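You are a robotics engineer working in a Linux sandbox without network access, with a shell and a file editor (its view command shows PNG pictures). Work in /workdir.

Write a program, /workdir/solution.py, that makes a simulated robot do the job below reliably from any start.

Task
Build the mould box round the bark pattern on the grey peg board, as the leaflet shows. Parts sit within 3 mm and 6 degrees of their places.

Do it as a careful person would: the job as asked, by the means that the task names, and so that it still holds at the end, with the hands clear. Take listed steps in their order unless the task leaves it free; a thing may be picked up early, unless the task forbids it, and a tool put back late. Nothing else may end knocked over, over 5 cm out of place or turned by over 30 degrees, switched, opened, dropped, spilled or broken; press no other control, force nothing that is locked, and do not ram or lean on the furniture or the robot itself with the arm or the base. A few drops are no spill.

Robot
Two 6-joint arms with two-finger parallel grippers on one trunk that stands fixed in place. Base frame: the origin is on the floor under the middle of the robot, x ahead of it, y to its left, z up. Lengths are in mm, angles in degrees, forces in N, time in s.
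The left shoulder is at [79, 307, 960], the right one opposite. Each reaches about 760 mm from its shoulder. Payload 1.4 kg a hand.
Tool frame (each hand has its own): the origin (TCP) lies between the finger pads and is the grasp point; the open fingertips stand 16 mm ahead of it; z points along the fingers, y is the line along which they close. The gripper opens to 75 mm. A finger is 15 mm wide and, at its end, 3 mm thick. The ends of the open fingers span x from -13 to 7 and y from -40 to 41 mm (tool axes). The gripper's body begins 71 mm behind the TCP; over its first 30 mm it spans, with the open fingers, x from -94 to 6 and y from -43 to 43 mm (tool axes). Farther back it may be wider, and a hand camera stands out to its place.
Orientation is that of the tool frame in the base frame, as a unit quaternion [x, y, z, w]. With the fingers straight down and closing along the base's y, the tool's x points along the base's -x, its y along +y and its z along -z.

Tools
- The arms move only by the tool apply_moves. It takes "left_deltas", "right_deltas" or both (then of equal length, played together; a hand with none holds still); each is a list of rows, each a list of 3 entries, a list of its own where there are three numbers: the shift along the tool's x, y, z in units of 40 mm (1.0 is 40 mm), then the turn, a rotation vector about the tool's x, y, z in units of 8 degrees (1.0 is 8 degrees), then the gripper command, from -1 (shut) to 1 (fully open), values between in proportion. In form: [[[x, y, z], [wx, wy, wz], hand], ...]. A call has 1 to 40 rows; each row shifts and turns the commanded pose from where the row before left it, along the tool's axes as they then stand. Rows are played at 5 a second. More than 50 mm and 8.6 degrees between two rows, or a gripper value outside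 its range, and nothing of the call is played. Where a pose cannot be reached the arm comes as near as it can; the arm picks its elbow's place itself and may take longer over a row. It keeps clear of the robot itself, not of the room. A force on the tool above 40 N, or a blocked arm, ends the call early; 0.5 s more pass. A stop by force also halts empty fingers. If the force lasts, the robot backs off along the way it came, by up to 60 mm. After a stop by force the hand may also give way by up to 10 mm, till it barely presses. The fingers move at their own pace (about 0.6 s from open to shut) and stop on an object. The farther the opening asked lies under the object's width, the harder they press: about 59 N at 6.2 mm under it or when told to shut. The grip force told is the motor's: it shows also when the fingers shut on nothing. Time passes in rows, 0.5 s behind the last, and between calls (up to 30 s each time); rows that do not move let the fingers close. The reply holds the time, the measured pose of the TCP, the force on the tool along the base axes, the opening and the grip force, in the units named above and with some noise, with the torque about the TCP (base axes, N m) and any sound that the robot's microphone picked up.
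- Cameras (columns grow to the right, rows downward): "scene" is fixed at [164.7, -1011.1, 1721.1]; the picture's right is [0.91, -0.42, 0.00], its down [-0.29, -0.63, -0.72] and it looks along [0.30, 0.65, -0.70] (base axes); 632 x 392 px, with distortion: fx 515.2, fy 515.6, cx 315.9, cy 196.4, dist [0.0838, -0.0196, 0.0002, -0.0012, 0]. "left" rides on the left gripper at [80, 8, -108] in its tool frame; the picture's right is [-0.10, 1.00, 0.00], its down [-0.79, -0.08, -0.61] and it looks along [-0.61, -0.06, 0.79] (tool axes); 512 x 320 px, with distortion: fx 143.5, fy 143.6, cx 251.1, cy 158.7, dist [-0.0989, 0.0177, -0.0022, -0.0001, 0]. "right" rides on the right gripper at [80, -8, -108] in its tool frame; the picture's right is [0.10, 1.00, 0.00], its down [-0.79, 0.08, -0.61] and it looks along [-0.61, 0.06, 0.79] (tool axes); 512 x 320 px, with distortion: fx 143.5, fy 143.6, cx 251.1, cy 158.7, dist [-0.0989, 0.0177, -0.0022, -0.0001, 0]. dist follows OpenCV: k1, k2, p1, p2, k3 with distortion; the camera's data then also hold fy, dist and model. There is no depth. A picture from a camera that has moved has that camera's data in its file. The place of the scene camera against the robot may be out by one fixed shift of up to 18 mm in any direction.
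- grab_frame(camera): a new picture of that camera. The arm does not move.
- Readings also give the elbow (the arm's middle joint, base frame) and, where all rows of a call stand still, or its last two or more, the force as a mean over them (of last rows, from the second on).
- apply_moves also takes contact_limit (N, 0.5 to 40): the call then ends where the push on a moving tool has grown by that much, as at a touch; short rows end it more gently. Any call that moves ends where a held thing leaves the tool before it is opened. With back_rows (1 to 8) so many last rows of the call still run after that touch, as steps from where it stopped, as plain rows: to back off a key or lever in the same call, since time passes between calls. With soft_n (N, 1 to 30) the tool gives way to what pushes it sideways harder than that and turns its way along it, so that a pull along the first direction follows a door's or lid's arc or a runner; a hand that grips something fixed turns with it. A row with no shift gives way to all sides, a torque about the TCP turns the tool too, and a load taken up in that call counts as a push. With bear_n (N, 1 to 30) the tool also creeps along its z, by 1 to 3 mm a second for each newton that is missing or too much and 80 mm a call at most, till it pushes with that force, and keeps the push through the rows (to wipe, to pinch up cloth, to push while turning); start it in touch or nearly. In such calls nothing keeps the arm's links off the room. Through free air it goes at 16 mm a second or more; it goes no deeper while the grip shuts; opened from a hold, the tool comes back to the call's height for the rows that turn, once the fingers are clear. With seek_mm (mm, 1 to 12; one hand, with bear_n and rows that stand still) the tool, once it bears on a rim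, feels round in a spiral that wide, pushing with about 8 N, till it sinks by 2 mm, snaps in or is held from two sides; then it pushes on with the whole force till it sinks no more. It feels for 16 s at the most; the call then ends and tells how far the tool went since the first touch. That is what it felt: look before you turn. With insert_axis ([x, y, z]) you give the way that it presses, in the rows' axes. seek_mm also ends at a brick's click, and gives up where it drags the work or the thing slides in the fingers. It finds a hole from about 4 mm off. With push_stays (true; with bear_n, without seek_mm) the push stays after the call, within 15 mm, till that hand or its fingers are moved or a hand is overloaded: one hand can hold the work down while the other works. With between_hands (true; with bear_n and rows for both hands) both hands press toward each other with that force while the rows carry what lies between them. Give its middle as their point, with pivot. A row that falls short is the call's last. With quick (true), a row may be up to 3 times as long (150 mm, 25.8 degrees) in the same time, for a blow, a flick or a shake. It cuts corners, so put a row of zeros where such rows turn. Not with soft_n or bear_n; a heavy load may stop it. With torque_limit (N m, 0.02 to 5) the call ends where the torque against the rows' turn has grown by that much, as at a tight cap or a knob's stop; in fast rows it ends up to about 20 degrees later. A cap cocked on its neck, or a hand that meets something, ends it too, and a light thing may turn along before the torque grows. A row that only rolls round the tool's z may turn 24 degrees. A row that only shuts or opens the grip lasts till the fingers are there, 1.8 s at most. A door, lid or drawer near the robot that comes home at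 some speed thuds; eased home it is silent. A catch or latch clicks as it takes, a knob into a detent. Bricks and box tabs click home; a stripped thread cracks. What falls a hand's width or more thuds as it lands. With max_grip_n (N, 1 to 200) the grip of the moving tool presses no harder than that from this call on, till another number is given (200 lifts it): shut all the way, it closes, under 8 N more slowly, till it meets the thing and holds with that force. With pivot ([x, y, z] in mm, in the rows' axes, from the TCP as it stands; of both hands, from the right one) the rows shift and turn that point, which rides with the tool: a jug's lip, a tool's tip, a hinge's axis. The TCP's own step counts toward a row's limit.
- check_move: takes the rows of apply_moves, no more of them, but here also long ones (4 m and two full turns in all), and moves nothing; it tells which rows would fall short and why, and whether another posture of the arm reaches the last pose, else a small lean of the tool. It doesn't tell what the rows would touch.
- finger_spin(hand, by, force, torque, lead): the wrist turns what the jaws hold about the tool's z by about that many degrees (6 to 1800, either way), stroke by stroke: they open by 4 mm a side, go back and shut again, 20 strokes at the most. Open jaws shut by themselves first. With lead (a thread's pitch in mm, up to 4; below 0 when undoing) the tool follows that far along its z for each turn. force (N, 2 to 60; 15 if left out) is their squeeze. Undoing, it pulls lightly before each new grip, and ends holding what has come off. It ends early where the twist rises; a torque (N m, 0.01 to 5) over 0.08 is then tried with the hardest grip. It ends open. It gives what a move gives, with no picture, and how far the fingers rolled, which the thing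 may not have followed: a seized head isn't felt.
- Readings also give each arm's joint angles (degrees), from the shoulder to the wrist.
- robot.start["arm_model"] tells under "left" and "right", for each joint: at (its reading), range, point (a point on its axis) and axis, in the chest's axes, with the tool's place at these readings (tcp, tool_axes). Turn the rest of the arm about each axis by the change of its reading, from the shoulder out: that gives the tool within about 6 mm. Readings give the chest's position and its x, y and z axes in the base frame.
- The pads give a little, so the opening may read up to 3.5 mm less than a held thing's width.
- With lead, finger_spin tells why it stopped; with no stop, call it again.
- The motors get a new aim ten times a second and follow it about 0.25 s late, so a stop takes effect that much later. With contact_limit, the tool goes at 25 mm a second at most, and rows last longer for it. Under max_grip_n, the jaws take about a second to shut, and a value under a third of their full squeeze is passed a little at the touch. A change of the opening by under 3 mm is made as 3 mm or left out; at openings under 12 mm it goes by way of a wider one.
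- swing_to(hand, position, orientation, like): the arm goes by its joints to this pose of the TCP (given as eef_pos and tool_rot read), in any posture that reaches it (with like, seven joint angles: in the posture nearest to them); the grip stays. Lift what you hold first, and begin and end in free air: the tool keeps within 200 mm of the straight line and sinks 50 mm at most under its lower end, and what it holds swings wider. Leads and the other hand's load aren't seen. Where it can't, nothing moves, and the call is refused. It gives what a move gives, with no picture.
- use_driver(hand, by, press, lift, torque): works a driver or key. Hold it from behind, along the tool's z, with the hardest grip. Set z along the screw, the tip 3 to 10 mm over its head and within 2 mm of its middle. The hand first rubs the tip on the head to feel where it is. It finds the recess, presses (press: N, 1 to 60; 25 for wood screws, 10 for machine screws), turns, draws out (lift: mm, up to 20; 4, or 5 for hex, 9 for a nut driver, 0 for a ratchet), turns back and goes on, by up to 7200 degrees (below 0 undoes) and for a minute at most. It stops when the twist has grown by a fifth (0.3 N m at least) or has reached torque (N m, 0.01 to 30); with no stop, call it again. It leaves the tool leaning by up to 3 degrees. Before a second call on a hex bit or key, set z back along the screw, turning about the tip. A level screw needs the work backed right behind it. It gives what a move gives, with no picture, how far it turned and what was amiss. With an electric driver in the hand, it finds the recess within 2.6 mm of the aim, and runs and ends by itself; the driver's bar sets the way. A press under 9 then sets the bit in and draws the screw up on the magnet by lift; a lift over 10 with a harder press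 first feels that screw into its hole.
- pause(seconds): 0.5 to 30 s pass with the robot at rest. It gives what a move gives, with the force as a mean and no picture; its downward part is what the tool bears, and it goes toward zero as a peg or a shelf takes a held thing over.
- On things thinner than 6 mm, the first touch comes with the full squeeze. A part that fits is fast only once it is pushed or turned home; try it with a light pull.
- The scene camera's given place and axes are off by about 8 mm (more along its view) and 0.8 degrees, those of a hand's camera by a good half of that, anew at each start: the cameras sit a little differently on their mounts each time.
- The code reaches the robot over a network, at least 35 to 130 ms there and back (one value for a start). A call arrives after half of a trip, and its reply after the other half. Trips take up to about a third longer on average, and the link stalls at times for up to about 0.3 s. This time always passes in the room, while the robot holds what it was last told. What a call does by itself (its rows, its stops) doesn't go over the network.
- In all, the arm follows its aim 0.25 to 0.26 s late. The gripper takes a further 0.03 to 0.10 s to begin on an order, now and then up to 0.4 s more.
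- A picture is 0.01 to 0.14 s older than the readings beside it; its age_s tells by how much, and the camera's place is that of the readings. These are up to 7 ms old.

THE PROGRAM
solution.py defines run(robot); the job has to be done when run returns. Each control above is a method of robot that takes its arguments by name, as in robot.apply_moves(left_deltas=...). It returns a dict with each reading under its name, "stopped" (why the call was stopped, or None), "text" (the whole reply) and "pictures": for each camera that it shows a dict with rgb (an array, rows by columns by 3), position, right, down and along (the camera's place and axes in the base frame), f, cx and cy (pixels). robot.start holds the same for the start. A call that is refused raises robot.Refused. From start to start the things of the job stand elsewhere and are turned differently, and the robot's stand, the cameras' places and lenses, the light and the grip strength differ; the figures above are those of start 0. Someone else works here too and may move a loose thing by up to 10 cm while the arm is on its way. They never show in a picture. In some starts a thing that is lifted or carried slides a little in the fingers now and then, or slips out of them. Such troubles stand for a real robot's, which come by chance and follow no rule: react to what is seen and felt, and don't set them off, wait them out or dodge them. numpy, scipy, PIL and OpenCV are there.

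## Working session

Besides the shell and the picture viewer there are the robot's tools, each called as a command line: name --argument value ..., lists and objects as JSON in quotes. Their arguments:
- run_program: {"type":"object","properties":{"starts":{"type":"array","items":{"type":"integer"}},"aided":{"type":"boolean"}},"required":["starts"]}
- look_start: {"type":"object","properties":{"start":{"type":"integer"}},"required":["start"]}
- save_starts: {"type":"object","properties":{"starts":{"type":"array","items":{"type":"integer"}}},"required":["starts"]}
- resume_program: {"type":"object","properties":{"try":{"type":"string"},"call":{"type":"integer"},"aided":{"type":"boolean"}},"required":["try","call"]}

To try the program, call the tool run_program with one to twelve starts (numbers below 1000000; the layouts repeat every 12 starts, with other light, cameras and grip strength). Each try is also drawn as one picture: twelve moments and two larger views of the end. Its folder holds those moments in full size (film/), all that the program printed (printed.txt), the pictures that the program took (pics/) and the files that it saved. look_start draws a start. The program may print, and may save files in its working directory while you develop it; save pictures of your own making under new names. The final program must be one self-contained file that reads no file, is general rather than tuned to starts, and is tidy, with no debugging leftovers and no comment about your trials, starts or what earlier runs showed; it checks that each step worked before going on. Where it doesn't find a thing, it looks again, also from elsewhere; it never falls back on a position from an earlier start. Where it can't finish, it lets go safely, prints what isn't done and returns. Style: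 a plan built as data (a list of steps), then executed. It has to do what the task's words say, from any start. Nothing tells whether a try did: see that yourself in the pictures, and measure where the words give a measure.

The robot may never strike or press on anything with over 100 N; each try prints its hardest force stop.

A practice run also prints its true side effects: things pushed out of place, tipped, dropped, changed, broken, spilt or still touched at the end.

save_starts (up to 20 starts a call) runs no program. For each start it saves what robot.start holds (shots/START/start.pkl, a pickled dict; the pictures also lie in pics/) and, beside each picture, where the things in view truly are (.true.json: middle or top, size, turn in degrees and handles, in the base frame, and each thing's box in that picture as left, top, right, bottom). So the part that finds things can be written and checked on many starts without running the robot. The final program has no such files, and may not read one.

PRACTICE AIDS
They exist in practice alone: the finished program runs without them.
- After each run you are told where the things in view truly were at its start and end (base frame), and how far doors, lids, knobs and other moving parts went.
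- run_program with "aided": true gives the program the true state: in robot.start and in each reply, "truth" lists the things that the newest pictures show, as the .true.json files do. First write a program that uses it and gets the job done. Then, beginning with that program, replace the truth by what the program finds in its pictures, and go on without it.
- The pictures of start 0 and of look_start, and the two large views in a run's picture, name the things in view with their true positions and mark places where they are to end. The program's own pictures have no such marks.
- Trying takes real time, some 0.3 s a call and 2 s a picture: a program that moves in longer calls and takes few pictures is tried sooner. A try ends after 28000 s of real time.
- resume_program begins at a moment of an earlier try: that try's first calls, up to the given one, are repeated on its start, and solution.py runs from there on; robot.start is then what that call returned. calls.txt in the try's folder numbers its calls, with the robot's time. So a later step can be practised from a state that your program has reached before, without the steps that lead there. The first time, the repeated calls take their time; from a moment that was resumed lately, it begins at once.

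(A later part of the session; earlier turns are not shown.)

View /workdir/v/a.png

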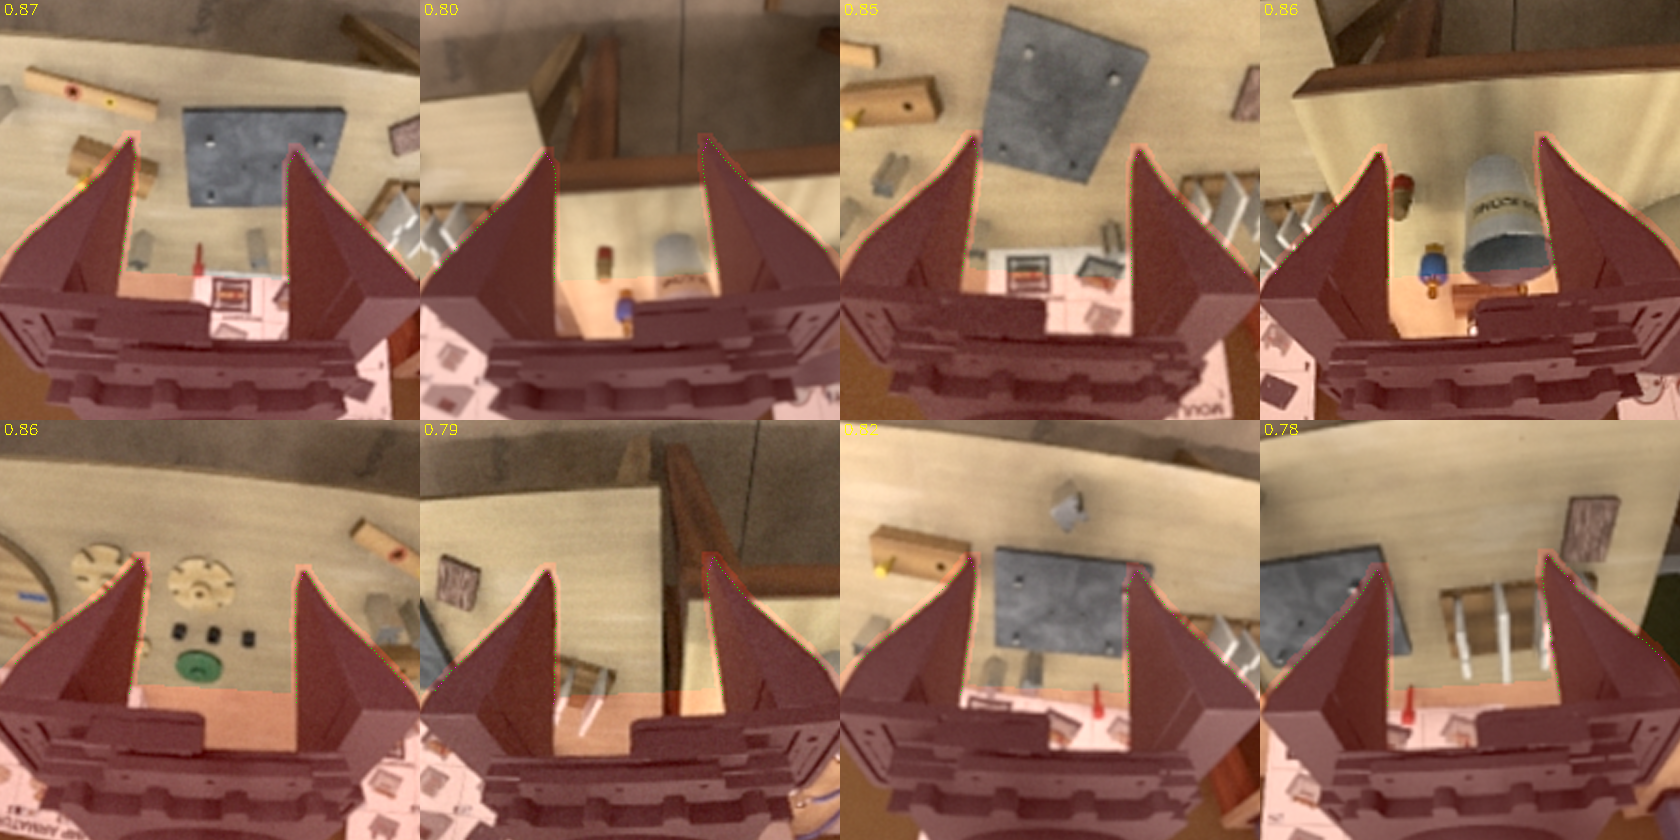

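```bash
cd /workdir && ls -la . src runs && cat src/a_geometry.py src/b_shapes.py
```

```text
.:
total 160212
drwxr-xr-x  8 agent agent      4096 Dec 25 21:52 .
drwxr-xr-x 22 root  root       4096 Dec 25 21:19 ..
-rw-r--r--  1 agent agent      1570 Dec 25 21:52 dev.py
-rw-r--r--  1 agent agent      1908 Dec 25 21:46 e1.py
-rw-r--r--  1 agent agent 163979259 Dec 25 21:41 fit1.pkl
-rw-r--r--  1 agent agent      2839 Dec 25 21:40 fit1.py
-rw-r--r--  1 agent agent      3162 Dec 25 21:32 lib.py
-rw-r--r--  1 agent agent       580 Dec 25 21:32 mont.py
drwxr-xr-x  2 agent agent      4096 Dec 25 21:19 pics
drwxr-xr-x 10 agent agent      4096 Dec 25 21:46 runs
drwxr-xr-x 26 agent agent      4096 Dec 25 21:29 shots
-rw-r--r--  1 agent agent      5070 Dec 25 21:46 solution.py
drwxr-xr-x  2 agent agent      4096 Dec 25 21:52 src
drwxr-xr-x  3 agent agent      4096 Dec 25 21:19 start0
-rw-r--r--  1 agent agent       740 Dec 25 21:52 t.py
drwxr-xr-x  2 agent agent      4096 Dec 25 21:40 v
-rw-r--r--  1 agent agent      1206 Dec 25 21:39 vis0.py
-rw-r--r--  1 agent agent      4669 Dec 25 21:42 vis1.py

runs:
total 40
drwxr-xr-x 10 agent agent 4096 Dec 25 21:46 .
drwxr-xr-x  8 agent agent 4096 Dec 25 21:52 ..
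drwxr-xr-x  3 agent agent 4096 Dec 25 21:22 002_start1
drwxr-xr-x  4 agent agent 4096 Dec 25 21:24 003_start0
drwxr-xr-x  4 agent agent 4096 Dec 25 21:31 005_start10
drwxr-xr-x  4 agent agent 4096 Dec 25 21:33 006_start10
drwxr-xr-x  4 agent agent 4096 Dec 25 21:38 007_start19
drwxr-xr-x  4 agent agent 4096 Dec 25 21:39 007_start3
drwxr-xr-x  4 agent agent 4096 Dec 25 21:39 007_start7
drwxr-xr-x  4 agent agent 4096 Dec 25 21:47 008_start2

src:
total 44
drwxr-xr-x 2 agent agent  4096 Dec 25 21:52 .
drwxr-xr-x 8 agent agent  4096 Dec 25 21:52 ..
-rw-r--r-- 1 agent agent  5884 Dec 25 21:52 a_geometry.py
-rw-r--r-- 1 agent agent  6248 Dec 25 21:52 b_shapes.py
-rw-r--r-- 1 agent agent 10396 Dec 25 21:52 c_vision.py
-rw-r--r-- 1 agent agent  7272 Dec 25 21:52 d_world.py
"""Builds the mould box of the leaflet on the peg board.

The hand cameras find the parts and fit edge models to them.  Every fit feeds one Kalman
filter that holds the poses of the parts and the errors of both arms, so the arms are
calibrated while they work.  Lengths are in mm and angles in degrees.
"""
from dataclasses import dataclass, field
from itertools import product

import cv2
import numpy as np
from scipy.spatial.transform import Rotation

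# ---------------------------------------------------------------------------- poses

DEG = np.pi / 180
UP = np.array([0.0, 0.0, 1.0])
EYE = np.eye(4)


class Failure(Exception):
    """An action did not have the result it should have."""


def rx(angle):
    c, s = np.cos(angle * DEG), np.sin(angle * DEG)
    return np.array([[1, 0, 0], [0, c, -s], [0, s, c]])


def ry(angle):
    c, s = np.cos(angle * DEG), np.sin(angle * DEG)
    return np.array([[c, 0, s], [0, 1, 0], [-s, 0, c]])


def rz(angle):
    c, s = np.cos(angle * DEG), np.sin(angle * DEG)
    return np.array([[c, -s, 0], [s, c, 0], [0, 0, 1]])


def pose(place=(0, 0, 0), turn=None):
    T = np.eye(4)
    T[:3, 3] = place
    if turn is not None:
        T[:3, :3] = turn
    return T


def inv(T):
    return pose(-T[:3, :3].T @ T[:3, 3], T[:3, :3].T)


def apply(T, points):
    return np.asarray(points, float) @ T[:3, :3].T + T[:3, 3]


def shifted(T, shift):
    """T moved along the axes of the frame it is given in."""
    return pose(T[:3, 3] + shift, T[:3, :3])


def raised(T, height):
    return shifted(T, height * UP)


def twist(v):
    """The pose for a shift v[:3] and a rotation vector v[3:]."""
    return pose(v[:3], cv2.Rodrigues(np.asarray(v[3:], float) * DEG)[0])


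def untwist(T):
    return np.r_[T[:3, 3], Rotation.from_matrix(T[:3, :3]).as_rotvec() / DEG]


def adjoint(T):
    """Maps a small twist in T's own frame to the frame T is given in."""
    A = np.zeros((6, 6))
    A[:3, :3] = A[3:, 3:] = T[:3, :3]
    A[:3, 3:] = np.cross(T[:3, 3], T[:3, :3].T).T * DEG
    return A


def between(A, B, part):
    return A @ twist(untwist(inv(A) @ B) * part)


def norm(v):
    return np.linalg.norm(v, axis=-1)


def unit(v):
    return v / (norm(v)[..., None] + 1e-12)


def wrapped(angle, period=360):
    return (angle + period / 2) % period - period / 2


def heading(v):
    return np.arctan2(v[..., 1], v[..., 0]) / DEG


def angle_between(a, b):
    return np.arccos(np.clip(unit(a) @ unit(b), -1, 1)) / DEG


def downward(yaw, pitch):
    """Tool axes for fingers that point down and lean by pitch toward the heading yaw."""
    return rz(yaw) @ ry(180 - pitch)


# ----------------------------------------------------------------------- kinematics

SIDE = {"right": -1, "left": 1}
UPPER_ARM, FOREARM, WRIST, SHOULDER_OUT, ELBOW_ZERO = 264.0, 252.24, 74.0, 20.0, 13.765
WRIST_TO_TCP = np.array([44.0, 0.0, 166.3])
JOINT_LOW = np.array([-140, -85, 14, -86, -84, -116])
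JOINT_HIGH = np.array([140, 115, 170, 86, 84, 116])


def shoulder(hand):
    return np.array([60.0, 300.0 * SIDE[hand], 960.0])


def joint_frames(hand, q):
    """A point on each joint's axis, the axes, and the tool's pose."""
    base, turret = shoulder(hand), rz(q[0])
    upper = base + SHOULDER_OUT * turret[:, 0]
    elbow = upper + UPPER_ARM * turret @ ry(q[1])[:, 2]
    fore = elbow + FOREARM * turret @ ry(q[1] + q[2] - ELBOW_ZERO)[:, 2]
    link = turret @ ry(q[1] + q[2] + q[3])
    wrist = fore + WRIST * link[:, 2]
    R = link @ rx(q[4]) @ rz(q[5])
    points = np.array([base, upper, elbow, fore, wrist, wrist])
    axes = np.array([UP, turret[:, 1], turret[:, 1], turret[:, 1], link[:, 0], R[:, 2]])
    return points, axes, pose(wrist + R @ WRIST_TO_TCP, R)


def forward(hand, q):
    return joint_frames(hand, q)[2]


def inverse(hand, T):
    """Joint angles for one or many tool poses, and the reach that is left over."""
    R = T[..., :3, :3]
    wrist = T[..., :3, 3] - R @ WRIST_TO_TCP - shoulder(hand)
    turret = heading(wrist)
    c, s = np.cos(turret * DEG)[..., None], np.sin(turret * DEG)[..., None]
    out, across = c * R[..., 0, :] + s * R[..., 1, :], c * R[..., 1, :] - s * R[..., 0, :]
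    link = np.arctan2(out[..., 2], R[..., 2, 2]) % (2 * np.pi)
    r = norm(wrist[..., :2]) - SHOULDER_OUT - WRIST * np.sin(link)
    z = wrist[..., 2] - WRIST * np.cos(link)
    span = np.hypot(r, z)
    bend = np.arccos(np.clip((span ** 2 - UPPER_ARM ** 2 - FOREARM ** 2) / (2 * UPPER_ARM * FOREARM), -1, 1))
    upper = np.arctan2(r, z) - np.arctan2(FOREARM * np.sin(bend), UPPER_ARM + FOREARM * np.cos(bend))
    elbow = bend + ELBOW_ZERO * DEG
    q = np.stack([turret * DEG, upper, elbow, link - upper - elbow, np.arcsin(np.clip(-across[..., 2], -1, 1)),
                  np.arctan2(across[..., 0], across[..., 1])], -1) / DEG
    return q, UPPER_ARM + FOREARM - span


def reach_margin(hand, T):
    """How far poses lie inside the arm's range, in mm of reach or degrees of a joint."""
    q, spare = inverse(hand, T)
    room = np.minimum(q - JOINT_LOW, JOINT_HIGH - q)
    return np.minimum(spare, np.delete(room, 2, -1).min(-1))


def gravity_torques(points, axes, tool):
    R = tool[:3, :3]
    masses = np.array([1.3, 1.0, 0.45, 0.45, 0.35, 0.55])
    places = np.array([(points[1] + points[2]) / 2, (points[2] + points[3]) / 2, points[3], points[4],
                       points[4] + 30 * R[:, 2], points[4] + R @ [8, 0, 85]])
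    carried = np.array([2, 3, 3, 4, 5, 6])[None] > np.arange(6)[:, None]
    levers = ((places[None] - points[:, None]) * (carried * masses)[..., None]).sum(1)
    return (np.cross(levers, -9.81e-3 * UP) * axes).sum(1)


def camera_mount(hand):
    s = SIDE[hand]
    u, _, vt = np.linalg.svd(np.array([[-0.0975 * s, 0.9952, 0], [-0.7865, -0.077 * s, -0.6128],
                                       [-0.6098, -0.0597 * s, 0.7903]]).T)
    return pose([79.85, 7.85 * s, -107.85], u @ vt)


# --------------------------------------------------------------------------- shapes

CONVEX, CONCAVE, SMOOTH, DRAWN = range(4)


def rect(length, width, x=0.0, y=0.0):
    return np.array([[-1, -1], [1, -1], [1, 1], [-1, 1]]) * [length / 2, width / 2] + [x, y]


def circle(diameter, x=0.0, y=0.0, corners=16):
    a = np.arange(corners) * 2 * np.pi / corners
    return np.c_[np.cos(a), np.sin(a)] * diameter / 2 / np.sqrt(np.sinc(2 / corners)) + [x, y]


def prism(outline, z0, z1, trust=(1, 1, 1), smooth=False, frame=EYE):
    """Edges (start, end, two face normals, kind, trust); trust is for top, sides and foot."""
    P = np.array(outline, float)
    Q = np.roll(P, -1, 0)
    normals = unit(np.c_[(Q - P)[:, 1], (P - Q)[:, 0], np.zeros(len(P))])
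    edges = []
    for i, n in enumerate(normals):
        kind = SMOOTH if smooth else CONCAVE if np.cross(normals[i - 1], n)[2] < 0 else CONVEX
        edges += [(np.r_[P[i], z1], np.r_[Q[i], z1], UP, n, CONVEX, trust[0]),
                  (np.r_[P[i], z0], np.r_[P[i], z1], normals[i - 1], n, kind, trust[1]),
                  (np.r_[P[i], z0], np.r_[Q[i], z0], -UP, n, CONVEX, trust[2])]
    R = frame[:3, :3]
    return [(apply(frame, a), apply(frame, b), R @ m, R @ n, k, t) for a, b, m, n, k, t in edges if t]


def drawn(outline, z, trust=1.0):
    """The edges of a mark on a face that looks up."""
    P = np.c_[outline, np.full(len(outline), z)]
    return [(a, b, UP, np.cross(unit(b - a), UP), DRAWN, trust) for a, b in zip(P, np.roll(P, -1, 0))]


def box(length, width, z0, z1, x=0.0, y=0.0):
    return [[x - length / 2, y - width / 2, z0], [x + length / 2, y + width / 2, z1]]


class Shape:
    """Edges for the fit, and boxes that stand for the body."""

    def __init__(self, edges, boxes):
        self.start, self.end, self.face, self.other, self.kind, self.trust = map(np.array, zip(*edges))
        self.boxes = np.array(boxes, float)
        self.low, self.high = self.boxes[:, 0].min(0), self.boxes[:, 1].max(0)
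        self.middle = (self.low + self.high) / 2
        self.corners = np.array(list(product(*zip(self.low, self.high))))
        self.skin = np.concatenate([box_points(b, 9) for b in self.boxes])


def box_points(limits, step):
    """Points on the faces of a box."""
    lines = [np.linspace(a, b, int(np.ceil((b - a) / step)) + 1) for a, b in zip(*limits)]
    P = np.stack(np.meshgrid(*lines), -1).reshape(-1, 3)
    return P[(np.isclose(P, limits[0]) | np.isclose(P, limits[1])).any(1)]


SLAB, PEG_TOP = 18.0, 44.0
PEGS = [(-70, -50), (70, -50), (70, 50), (-70, 50)]
GROOVE, GROOVE_BOTTOM, NOTCH, NOTCH_DEPTH = 10.5, 7.5, 25.0, 10.0
SPRUE_HOLE, VENT_HOLE = -22.0, 24.0
SPRUE_NECK, VENT_NECK = 48.0, 48.0


def board_shape():
    edges, boxes = prism(rect(210, 170), 0, SLAB), [box(210, 170, 0, SLAB)]
    for x, y in PEGS:
        edges += prism(rect(9.6, 9.6, x, y), SLAB, 39.5, (0.4, 0.6, 0.3))
        boxes.append(box(10, 10, SLAB, 40, x, y))
    return Shape(edges, boxes)


def post_outline(g=GROOVE / 2, b=GROOVE_BOTTOM):
    """The grooves open toward +x and +y."""
    return [(-13, -15), (15, -15), (15, -g), (b, -g), (b, g), (15, g), (15, 15), (g, 15), (g, b), (-g, b),
            (-g, 15), (-15, 15), (-15, -13)]


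def post_shape(g=GROOVE / 2, b=GROOVE_BOTTOM):
    boxes = [[[-15, -15, 0], [b, b, 66]], [[b - 1, -15, 0], [15, -g, 66]], [[-15, b - 1, 0], [-g, 15, 66]],
             [[g, g, 0], [15, 15, 66]]]
    return Shape(prism(post_outline(g, b), 0, 66, (1, 0.6, 0.4)), boxes)


def long_wall_shape():
    return Shape(prism(rect(122, 9), 0, 62, (1, 1, 0.5)), [box(122, 9, 0, 62)])


def notched_wall_shape(n=NOTCH / 2, z=62 - NOTCH_DEPTH):
    outline = [(-41, 0), (41, 0), (41, 62), (n, 62), (n, z), (-n, z), (-n, 62), (-41, 62)]
    boxes = [box(82, 9, 0, z), [[-41, -4.5, z - 1], [-n, 4.5, 62]], [[n, -4.5, z - 1], [41, 4.5, 62]]]
    return Shape(prism(outline, -4.5, 4.5, frame=pose(turn=rx(90))), boxes)


def bridge_shape(sprue=SPRUE_HOLE, vent=VENT_HOLE, wide=13.0, narrow=7.5):
    edges = prism(rect(164, 24), 0, 20, (1, 1, 0.6))
    edges += drawn(circle(wide, sprue), 20, 1.5) + drawn(circle(narrow, vent), 20, 1.5)
    return Shape(edges, [box(164, 24, 0, 20)])


def pin_shape(head, shaft, neck, taper):
    edges = prism(circle(head), neck, 68, smooth=True) + prism(circle(shaft), taper, neck, (0, 1, 0), smooth=True)
    return Shape(edges, [box(head * 0.85, head * 0.85, neck, 68), box(shaft * 0.85, shaft * 0.85, 0, neck + 1)])


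def block_shape():
    return Shape(prism(rect(120, 50), 0, 36, (1, 1, 0.5)), [box(120, 50, 0, 36)])


def plain_shape(length, width, height):
    return Shape(prism(rect(length, width), 0, height, (1, 1, 0.6)), [box(length, width, 0, height)])


SHAPES = {"board": board_shape(), "pattern": plain_shape(76, 52, 18), "post": post_shape(),
          "long wall": long_wall_shape(), "notched wall": notched_wall_shape(), "bridge": bridge_shape(),
          "sprue pin": pin_shape(22, 11.5, SPRUE_NECK, 14), "vent pin": pin_shape(14, 6, VENT_NECK, 6),
          "pin block": block_shape(), "rack": plain_shape(194, 110, 20)}

# A finger's outline as its camera sees it: tool x, distance outward from the pad, tool z.
FINGER_INNER = np.array([[-3.8, 0.3, 16.3], [-12, 0.2, 7.7], [-17.4, 0.4, 2.1], [-22.7, 0.8, -3.4],
                         [-30.8, 1.5, -11.5], [-38.2, 2.0, -20.3], [-42.6, 2.2, -26.5]])
FINGER_OUTER = np.array([[7, 2.6, 15.5], [7, 3.7, 7.2], [7, 4.9, -0.3], [7, 7.4, -10.7], [7, 9.0, -17.3],
                         [7, 12.9, -26], [7, 16.2, -34], [7, 21.1, -45.3], [7, 23, -53.3], [7, 24.2, -60]])


def finger_outlines(opening):
    return [[(line + [0, opening / 2, 0]) * [1, side, 1] for line in (FINGER_INNER, FINGER_OUTER)]
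            for side in (-1, 1)]


def fingers_shape(opening):
    """The outline of both fingers, in the tool's frame."""
    toward, edges = unit(np.array([1.0, 0, -1])), []
    for side, (inner, outer) in zip((-1, 1), finger_outlines(opening)):
        for line, out in ((inner, -side), (outer[:-1], side)):
            edges += [(a, b, toward, np.array([0, out, 0]), DRAWN, 1) for a, b in zip(line, line[1:])]
        edges.append((inner[0], outer[0], toward, UP, DRAWN, 1))
    return Shape(edges, [box(1, 1, 900, 901)])
```

```bash
cd /workdir && cat src/c_vision.py src/d_world.py
```

```text
# --------------------------------------------------------------------------- vision


def sample(image, uv):
    uv = uv.astype(np.float32)
    return cv2.remap(image, uv[..., 0], uv[..., 1], cv2.INTER_CUBIC, borderMode=cv2.BORDER_REPLICATE)


def blur(image, sigma):
    return cv2.GaussianBlur(image, (0, 0), sigma)


class View:
    """One picture of a hand's camera, with its colours measured against the table's."""

    def __init__(self, picture, arm):
        self.lens = {key: picture[key] for key in ("f", "fy", "cx", "cy", "dist")}
        self.rgb = np.asarray(picture["rgb"], np.float32)
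        self.arm, self.joints, self.lag, self.opening = arm, arm.joints, arm.lag, arm.opening
        self.camera, self.free, self.colour, self.tensors = None, None, None, {}

    def project(self, points):
        lens = self.lens
        k1, k2, p1, p2, k3 = lens["dist"]
        depth = np.maximum(points[..., 2], 1.0)
        x, y = np.clip(points[..., 0] / depth, -6, 6), np.clip(points[..., 1] / depth, -6, 6)
        r = x * x + y * y
        scale = 1 + r * (k1 + r * (k2 + r * k3))
        return np.stack([lens["f"] * (x * scale + 2 * p1 * x * y + p2 * (r + 2 * x * x)) + lens["cx"],
                         lens["fy"] * (y * scale + p1 * (r + 2 * y * y) + 2 * p2 * x * y) + lens["cy"]], -1)

    def shows(self, points, mask=None):
        """Pixels of points in the camera's frame, and which of them the hand leaves free."""
        uv = self.project(points)
        mask = self.free if mask is None else mask
        pixel = np.clip(np.rint(uv), 0, [mask.shape[1] - 1, mask.shape[0] - 1]).astype(int)
        return uv, mask[pixel[..., 1], pixel[..., 0]] & (points[..., 2] > 15)

    def mask_hand(self, mount):
        """Marks the pixels that the hand covers, and those of its near finger faces alone."""
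        to_camera, half = inv(mount), self.opening / 2
        masks = np.zeros((2,) + self.rgb.shape[:2], np.uint8)
        body = [[7, -half - 24, -58], [7, half + 24, -58], [-10, half + 24, -150], [-10, -half - 24, -150]]
        for side, (inner, outer) in zip((-1, 1), finger_outlines(self.opening)):
            rim = [[7, side * half, -60], [7, side * half, 16]]
            for mask, outlines in zip(masks, ([np.r_[inner[::-1], outer], np.r_[rim, outer]], [np.r_[rim, outer]])):
                for outline in outlines + [np.array(body)]:
                    dense = np.concatenate([np.linspace(a, b, 4) for a, b in zip(outline, np.roll(outline, -1, 0))])
                    cv2.fillPoly(mask, [np.rint(self.project(apply(to_camera, dense))).astype(np.int32)], 1)
        masks[:, :1] = masks[:, -1:] = masks[:, :, :1] = masks[:, :, -1:] = 1
        self.free, self.free_between = (cv2.dilate(m, np.ones((5, 5), np.uint8)) == 0 for m in masks)

    def balance(self, wood):
        """Channels: lightness, blueness and redness; the table reads about (1, 0, 0)."""
        r, g, b = np.moveaxis(self.rgb / np.float32(wood), -1, 0)
        self.colour = np.dstack([(r + g + b) / 3, b - r, 1.5 * (r + 0.4 * b - 1.4 * g)])

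    def edge_map(self, scale):
        """The colour gradient's structure tensor at a scale in pixels."""
        if scale not in self.tensors:
            smooth = blur(self.colour, scale)
            gain = np.hypot(scale, 1.0) * 2.5 / 8
            gx, gy = cv2.Sobel(smooth, -1, 1, 0) * gain, cv2.Sobel(smooth, -1, 0, 1) * gain
            self.tensors[scale] = np.dstack([(gx * gx).sum(-1), (gx * gy).sum(-1), (gy * gy).sum(-1)])
        return self.tensors[scale]


def hidden(eye, points, boxes, grow):
    """Which points lie behind one of the boxes, seen from the eye."""
    rays = points - eye
    rays = np.where(abs(rays) < 1e-9, 1e-9, rays)
    a, b = (boxes[:, None, 0] - grow - eye) / rays, (boxes[:, None, 1] + grow - eye) / rays
    enter, leave = np.minimum(a, b).max(-1), np.maximum(a, b).min(-1)
    return ((enter < leave) & (enter < 1) & (leave > 0)).any(0)


@dataclass
class EdgePoints:
    edge: np.ndarray
    place: np.ndarray
    uv: np.ndarray
    normal: np.ndarray
    trust: np.ndarray

    def __len__(self):
        return len(self.edge)


def edge_points(view, shape, T, blockers=(), mask=None):
    """Points about 2 px apart on the edges that the view shows of a shape at T (camera frame)."""
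    eye = inv(T)[:3, 3]
    toward = unit(eye - (shape.start + shape.end) / 2)
    front, also = (toward * shape.face).sum(1) > 0, (toward * shape.other).sum(1) > 0
    edges = np.nonzero(np.choose(shape.kind, [front | also, front & also, front ^ also, front]))[0]
    span = shape.end[edges] - shape.start[edges]
    middle = apply(T, shape.start[edges] + span / 2)
    pixels = np.clip(norm(view.project(middle + 0.01 * span @ T[:3, :3].T) - view.project(middle)) * 100, 0.01, 300)
    margin = np.where((shape.kind[edges] == DRAWN) | (norm(span) < 5), 0, 1.0)
    counts = np.rint(np.maximum(pixels - 2 * margin, 0) / 2 + 0.2).astype(int)
    owner = np.repeat(np.arange(len(edges)), counts)
    rank = np.arange(len(owner)) - np.repeat(np.cumsum(counts) - counts, counts)
    part = (margin[owner] + (rank + 0.5) / counts[owner] * (pixels - 2 * margin)[owner]) / pixels[owner]
    places = shape.start[edges][owner] + part[:, None] * span[owner]
    uv, seen = view.shows(apply(T, places), mask)
    seen &= ~hidden(eye, places, shape.boxes, -0.3)
    for to_camera, boxes in blockers:
        relative = inv(to_camera) @ T
        seen &= ~hidden(apply(relative, eye), apply(relative, places), boxes, 0.2)
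    edge, places, uv = edges[owner][seen], places[seen], uv[seen]
    along = unit(view.project(apply(T, places + 0.1 * unit(span[owner][seen]))) - uv)
    return EdgePoints(edge, places, uv, np.c_[along[:, 1], -along[:, 0]], shape.trust[edge])


def pixel_jacobian(view, T, places):
    """How the pixels of places move with a twist of the shape in its own frame."""
    uv = view.project(apply(T, places))
    return np.stack([(view.project(apply(T @ twist(e * 1e-3), places)) - uv) * 1e3 for e in np.eye(6)], -1)


def edge_scores(view, points, shifts, scale):
    """How well the points lie on edges of the picture, for each set of pixel shifts."""
    uv = (points.uv + shifts).astype(np.float32)
    xx, xy, yy = np.moveaxis(cv2.remap(view.edge_map(scale), uv[..., 0], uv[..., 1], cv2.INTER_LINEAR), -1, 0)
    nx, ny = points.normal.T
    across = np.maximum(xx * nx * nx + 2 * xy * nx * ny + yy * ny * ny, 0)
    strength = np.sqrt(across)
    return (strength / (strength + 0.12) * (across / (xx + yy + 1e-5)) ** 2) @ points.trust / points.trust.sum()


def search_pose(view, shape, T, spread, blockers, mask):
    """Tries poses drawn from the spread (a covariance) and narrows in on the best."""
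    rng = np.random.default_rng(0)
    root, total = np.linalg.cholesky(spread + 1e-9 * np.eye(6)), np.zeros(6)
    for width in (1.5, 0.7, 0.35, 0.17, 0.08):
        points = edge_points(view, shape, T, blockers, mask)
        if len(points) < 8:
            break
        J = pixel_jacobian(view, T, points.place) @ root
        blurred = width * np.median(norm(np.einsum("ni,nij->nj", points.normal, J)))
        if blurred < 0.5:
            break
        draws = np.r_[np.zeros((1, 6)), rng.normal(size=(1200, 6)) * width]
        scale = 0.7 if blurred < 3 else 1.4 if blurred < 7 else 2.8
        scores = edge_scores(view, points, np.einsum("nij,kj->kni", J, draws), scale)
        best = draws[np.argmax(scores - 0.002 * norm(total + draws) ** 2)]
        T, total = T @ twist(root @ best), total + best
    return T


def edge_offsets(view, points, reach):
    """For each point, the offsets along its normal of the three strongest colour edges."""
    steps = np.arange(-reach - 1, reach + 1.01, 0.5)
    line = points.uv[:, None] + steps[None, :, None] * points.normal[:, None]
    along = points.normal[:, None, ::-1] * [1, -1]
    profile = sum(sample(view.colour, line + k * along) for k in (-0.8, 0, 0.8)) / 3
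    slope = norm(profile[:, 2:] - profile[:, :-2])
    inner = slope[:, 1:-1]
    peaks = np.where((inner >= slope[:, :-2]) & (inner > slope[:, 2:]), inner, 0)
    order, rows = np.argsort(-peaks, 1)[:, :3], np.arange(len(points))[:, None]
    a, b, c = slope[rows, order], slope[rows, order + 1], slope[rows, order + 2]
    offsets = steps[order + 2] + 0.5 * np.clip(0.5 * (a - c) / np.minimum(a - 2 * b + c, -1e-9), -1, 1)
    strength = peaks[rows, order]
    return offsets, np.where(strength > np.maximum(0.4 * strength[:, :1], 0.02), strength, 0)


@dataclass
class Fit:
    """A shape's pose in a camera's frame, with the edges' evidence as a quadratic about it."""
    pose: np.ndarray
    information: np.ndarray
    gradient: np.ndarray
    support: float
    score: float
    points: EdgePoints
    weights: np.ndarray
    errors: np.ndarray


def fit_pose(view, shape, expected, spread, blockers=(), mask=None):
    """Fits a shape to the view's edges near its expected pose; None if too little shows."""
    T = search_pose(view, shape, expected, spread, blockers, mask)
    prior = np.linalg.inv(2 * spread + 1e-8 * np.eye(6))
    for reach in (2.5, 1.5, 1.5):
        points = edge_points(view, shape, T, blockers, mask)
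        if len(points) < 8:
            return None
        offsets, strength = edge_offsets(view, points, reach)
        J = np.einsum("ni,nij->nj", points.normal, pixel_jacobian(view, T, points.place))
        variance = 0.3 ** 2 + 0.25 ** 2 * np.bincount(points.edge)[points.edge] / 2
        away, step, rows = untwist(inv(expected) @ T), np.zeros(6), np.arange(len(points))
        for limit in (reach, 0.8 * reach, 1.1):
            misses = np.where(strength > 0, (J @ step)[:, None] - offsets, 9)
            nearest = abs(misses).argmin(1)
            errors, found = misses[rows, nearest], strength[rows, nearest]
            weights = np.maximum(1 - (errors / limit) ** 2, 0) ** 2 * found ** 2 / (found ** 2 + 0.05 ** 2)
            scaled = J * (weights * points.trust / variance)[:, None]
            change = -np.linalg.solve(scaled.T @ J + prior, scaled.T @ errors + prior @ (away + step))
            step, errors = step + change, errors + J @ change
        score = edge_scores(view, points, (J @ step)[None, :, None] * points.normal, 0.7)[0]
        T = T @ twist(step)
    return Fit(T, scaled.T @ J, scaled.T @ errors, weights @ points.trust / points.trust.sum(), score,
               points, weights, errors)


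# ---------------------------------------------------------------------- world model

TABLE_HEIGHT = 740.0
# An arm's true joint angles differ from the readings by: a fixed offset, sag under gravity,
# backlash against the motion, backlash with gravity, and a rest that changes with the posture.
ERROR_MEAN = np.array([[0, 0, 0, 0, 0, 0], [0, 0.04, 0.12, 0.25, 0.25, 0], [-0.15, -0.03, 0, 0, 0, 0],
                       [0, 0, 0, 0.12, 0.1, 0.2], [0, 0, 0, 0, 0, 0]])
ERROR_SPREAD = np.array([[0.8, 1.2, 1.2, 1.6, 1.6, 1.4], [0, 0.05, 0.08, 0.25, 0.4, 0],
                         [0.04, 0.03, 0.02, 0.02, 0.04, 0.03], [0, 0, 0, 0.08, 0.08, 0.12],
                         [0.05, 0.05, 0.07, 0.1, 0.1, 0.12]])
JITTER = np.array([0.04, 0.02, 0.03, 0.04, 0.04, 0.04])
MOUNT_SPREAD = [5, 5, 6, 0.45, 0.45, 0.45]
FIT_FLOOR = np.diag(np.square([0.15, 0.15, 0.15, 0.05, 0.05, 0.05]))


@dataclass(eq=False)
class Thing:
    """A part or fixture; its pose is kept against its parent: a thing, an arm, or None for the table."""
    kind: str
    slot: slice
    local: np.ndarray = None
    parent: object = None
    lost: bool = False
    misses: int = 0

    @property
    def shape(self):
        return SHAPES[self.kind]


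class World:
    """A Kalman filter over the table's height, the arms' errors and the things' poses."""

    def __init__(self):
        self.state, self.cover = np.zeros(0), np.zeros((0, 0))
        self.table_slot = self.allot([0], [4])
        self.arm_slot = {hand: self.allot(ERROR_MEAN.ravel(), ERROR_SPREAD.ravel()) for hand in SIDE}
        self.mount_slot = {hand: self.allot(np.zeros(6), MOUNT_SPREAD) for hand in SIDE}
        self.last_joints = {hand: np.zeros(6) for hand in SIDE}
        self.things = []

    def allot(self, mean, spread):
        size = len(self.state)
        self.state = np.r_[self.state, mean]
        self.cover = np.pad(self.cover, (0, len(mean)))
        self.cover[size:, size:] = np.diag(np.square(spread))
        return slice(size, len(self.state))

    def add(self, kind, T, spread, parent=None):
        thing = Thing(kind, self.allot(np.zeros(6), np.zeros(6)))
        self.things.append(thing)
        self.put(thing, T, spread, parent)
        return thing

    def put(self, thing, T, spread, parent=None):
        """Starts a thing afresh at T; spread is six deviations in its own frame, or a covariance."""
        thing.parent, thing.local = parent, inv(self.locate(parent)[0]) @ T
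        thing.lost, thing.misses = False, 0
        self.state[thing.slot] = self.cover[thing.slot] = self.cover[:, thing.slot] = 0
        self.loosen(thing, spread)

    def loosen(self, thing, spread):
        spread = np.asarray(spread, float)
        self.cover[thing.slot, thing.slot] += spread if spread.ndim == 2 else np.diag(spread ** 2)

    def of_kind(self, *kinds):
        return [thing for thing in self.things if thing.kind in kinds]

    @property
    def table(self):
        return TABLE_HEIGHT + self.state[self.table_slot][0]

    def mount(self, hand):
        return camera_mount(hand) @ twist(self.state[self.mount_slot[hand]])

    def joint_errors(self, hand, joints, lag):
        """True joint angles less the readings, and the factors of the error terms in them."""
        torque = gravity_torques(*joint_frames(hand, joints))
        factors = np.array([np.ones(6), torque, np.tanh(lag / 0.15), np.tanh(torque / 0.05), np.ones(6)])
        return (factors * self.state[self.arm_slot[hand]].reshape(5, 6)).sum(0), factors

    def locate_tool(self, hand, joints, lag):
        errors, factors = self.joint_errors(hand, joints, lag)
        points, axes, T = joint_frames(hand, joints + errors)
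        screws = np.c_[np.cross(points, axes) * DEG, axes].T
        J = np.zeros((6, len(self.state)))
        J[:, self.arm_slot[hand]] = np.tile(screws, 5) * factors.ravel()
        return T, J

    def locate(self, item):
        """The pose of the table, a thing, a hand or a view's camera, and its Jacobian by the state."""
        if item is None:
            J = np.zeros((6, len(self.state)))
            J[2, self.table_slot] = 1
            return pose(self.table * UP), J
        if isinstance(item, Thing):
            T, J = self.locate(item.parent)
            T = T @ item.local @ twist(self.state[item.slot])
            J[:, item.slot] += adjoint(T)
        elif isinstance(item, View):
            hand = item.arm.hand
            T, J = self.locate_tool(hand, item.joints, item.lag)
            T = T @ self.mount(hand)
            J[:, self.mount_slot[hand]] += adjoint(T)
        else:
            T, J = self.locate_tool(item.hand, item.joints, item.lag)
        return T, J

    def pose(self, item):
        return self.locate(item)[0]

    def relative(self, item, frame):
        """The item's pose in the frame, and the Jacobian of its twist in its own axes."""
        (A, JA), (B, JB) = self.locate(item), self.locate(frame)
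        return inv(B) @ A, adjoint(inv(A)) @ (JA - JB)

    def spread(self, item, frame):
        J = self.relative(item, frame)[1]
        return J @ self.cover @ J.T

    def begin(self, view):
        """Lets the posture's share of the arm's error change before a new picture is used."""
        hand = view.arm.hand
        rest = slice(self.arm_slot[hand].stop - 6, self.arm_slot[hand].stop)
        kept = np.exp(-norm(view.joints - self.last_joints[hand]) / 60)
        kept = np.minimum(kept, np.sqrt(1 - (JITTER / ERROR_SPREAD[4]) ** 2))
        self.last_joints[hand] = view.joints
        self.state[rest] *= kept
        self.cover[rest] *= kept[:, None]
        self.cover[:, rest] *= kept
        self.cover[rest, rest] += np.diag((1 - kept ** 2) * ERROR_SPREAD[4] ** 2)

    def blockers(self, view, but=None):
        to_camera = inv(self.pose(view))
        return [(to_camera @ self.pose(thing), thing.shape.boxes) for thing in self.things
                if thing is not but and not thing.lost]

    def absorb(self, item, view, fit, gate=30.0):
        """Updates the state with a fit of the item, unless the fit is too surprising."""
        soften = np.linalg.inv(np.eye(6) + fit.information @ FIT_FLOOR)
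        information = soften @ fit.information
        values, vectors = np.linalg.eigh((information + information.T) / 2)
        roots, rows = np.sqrt(values[values > 1e-5]), vectors[:, values > 1e-5].T
        before = self.state.copy()
        for _ in range(3):
            T, J = self.relative(item, view)
            residual = roots * (rows @ untwist(inv(fit.pose) @ T)) + rows @ soften @ fit.gradient / roots
            H = roots[:, None] * (rows @ J)
            innovation = H @ (self.state - before) - residual
            weight = np.linalg.inv(H @ self.cover @ H.T + np.eye(len(roots)))
            gain = self.cover @ H.T @ weight
            self.state = before + gain @ innovation
        self.surprise = innovation @ weight @ innovation
        if self.surprise > gate:
            self.state = before
            return False
        self.cover -= gain @ H @ self.cover
        self.cover = (self.cover + self.cover.T) / 2
        for thing in self.things:
            thing.local = thing.local @ twist(self.state[thing.slot])
            self.state[thing.slot] = 0
        return True
```

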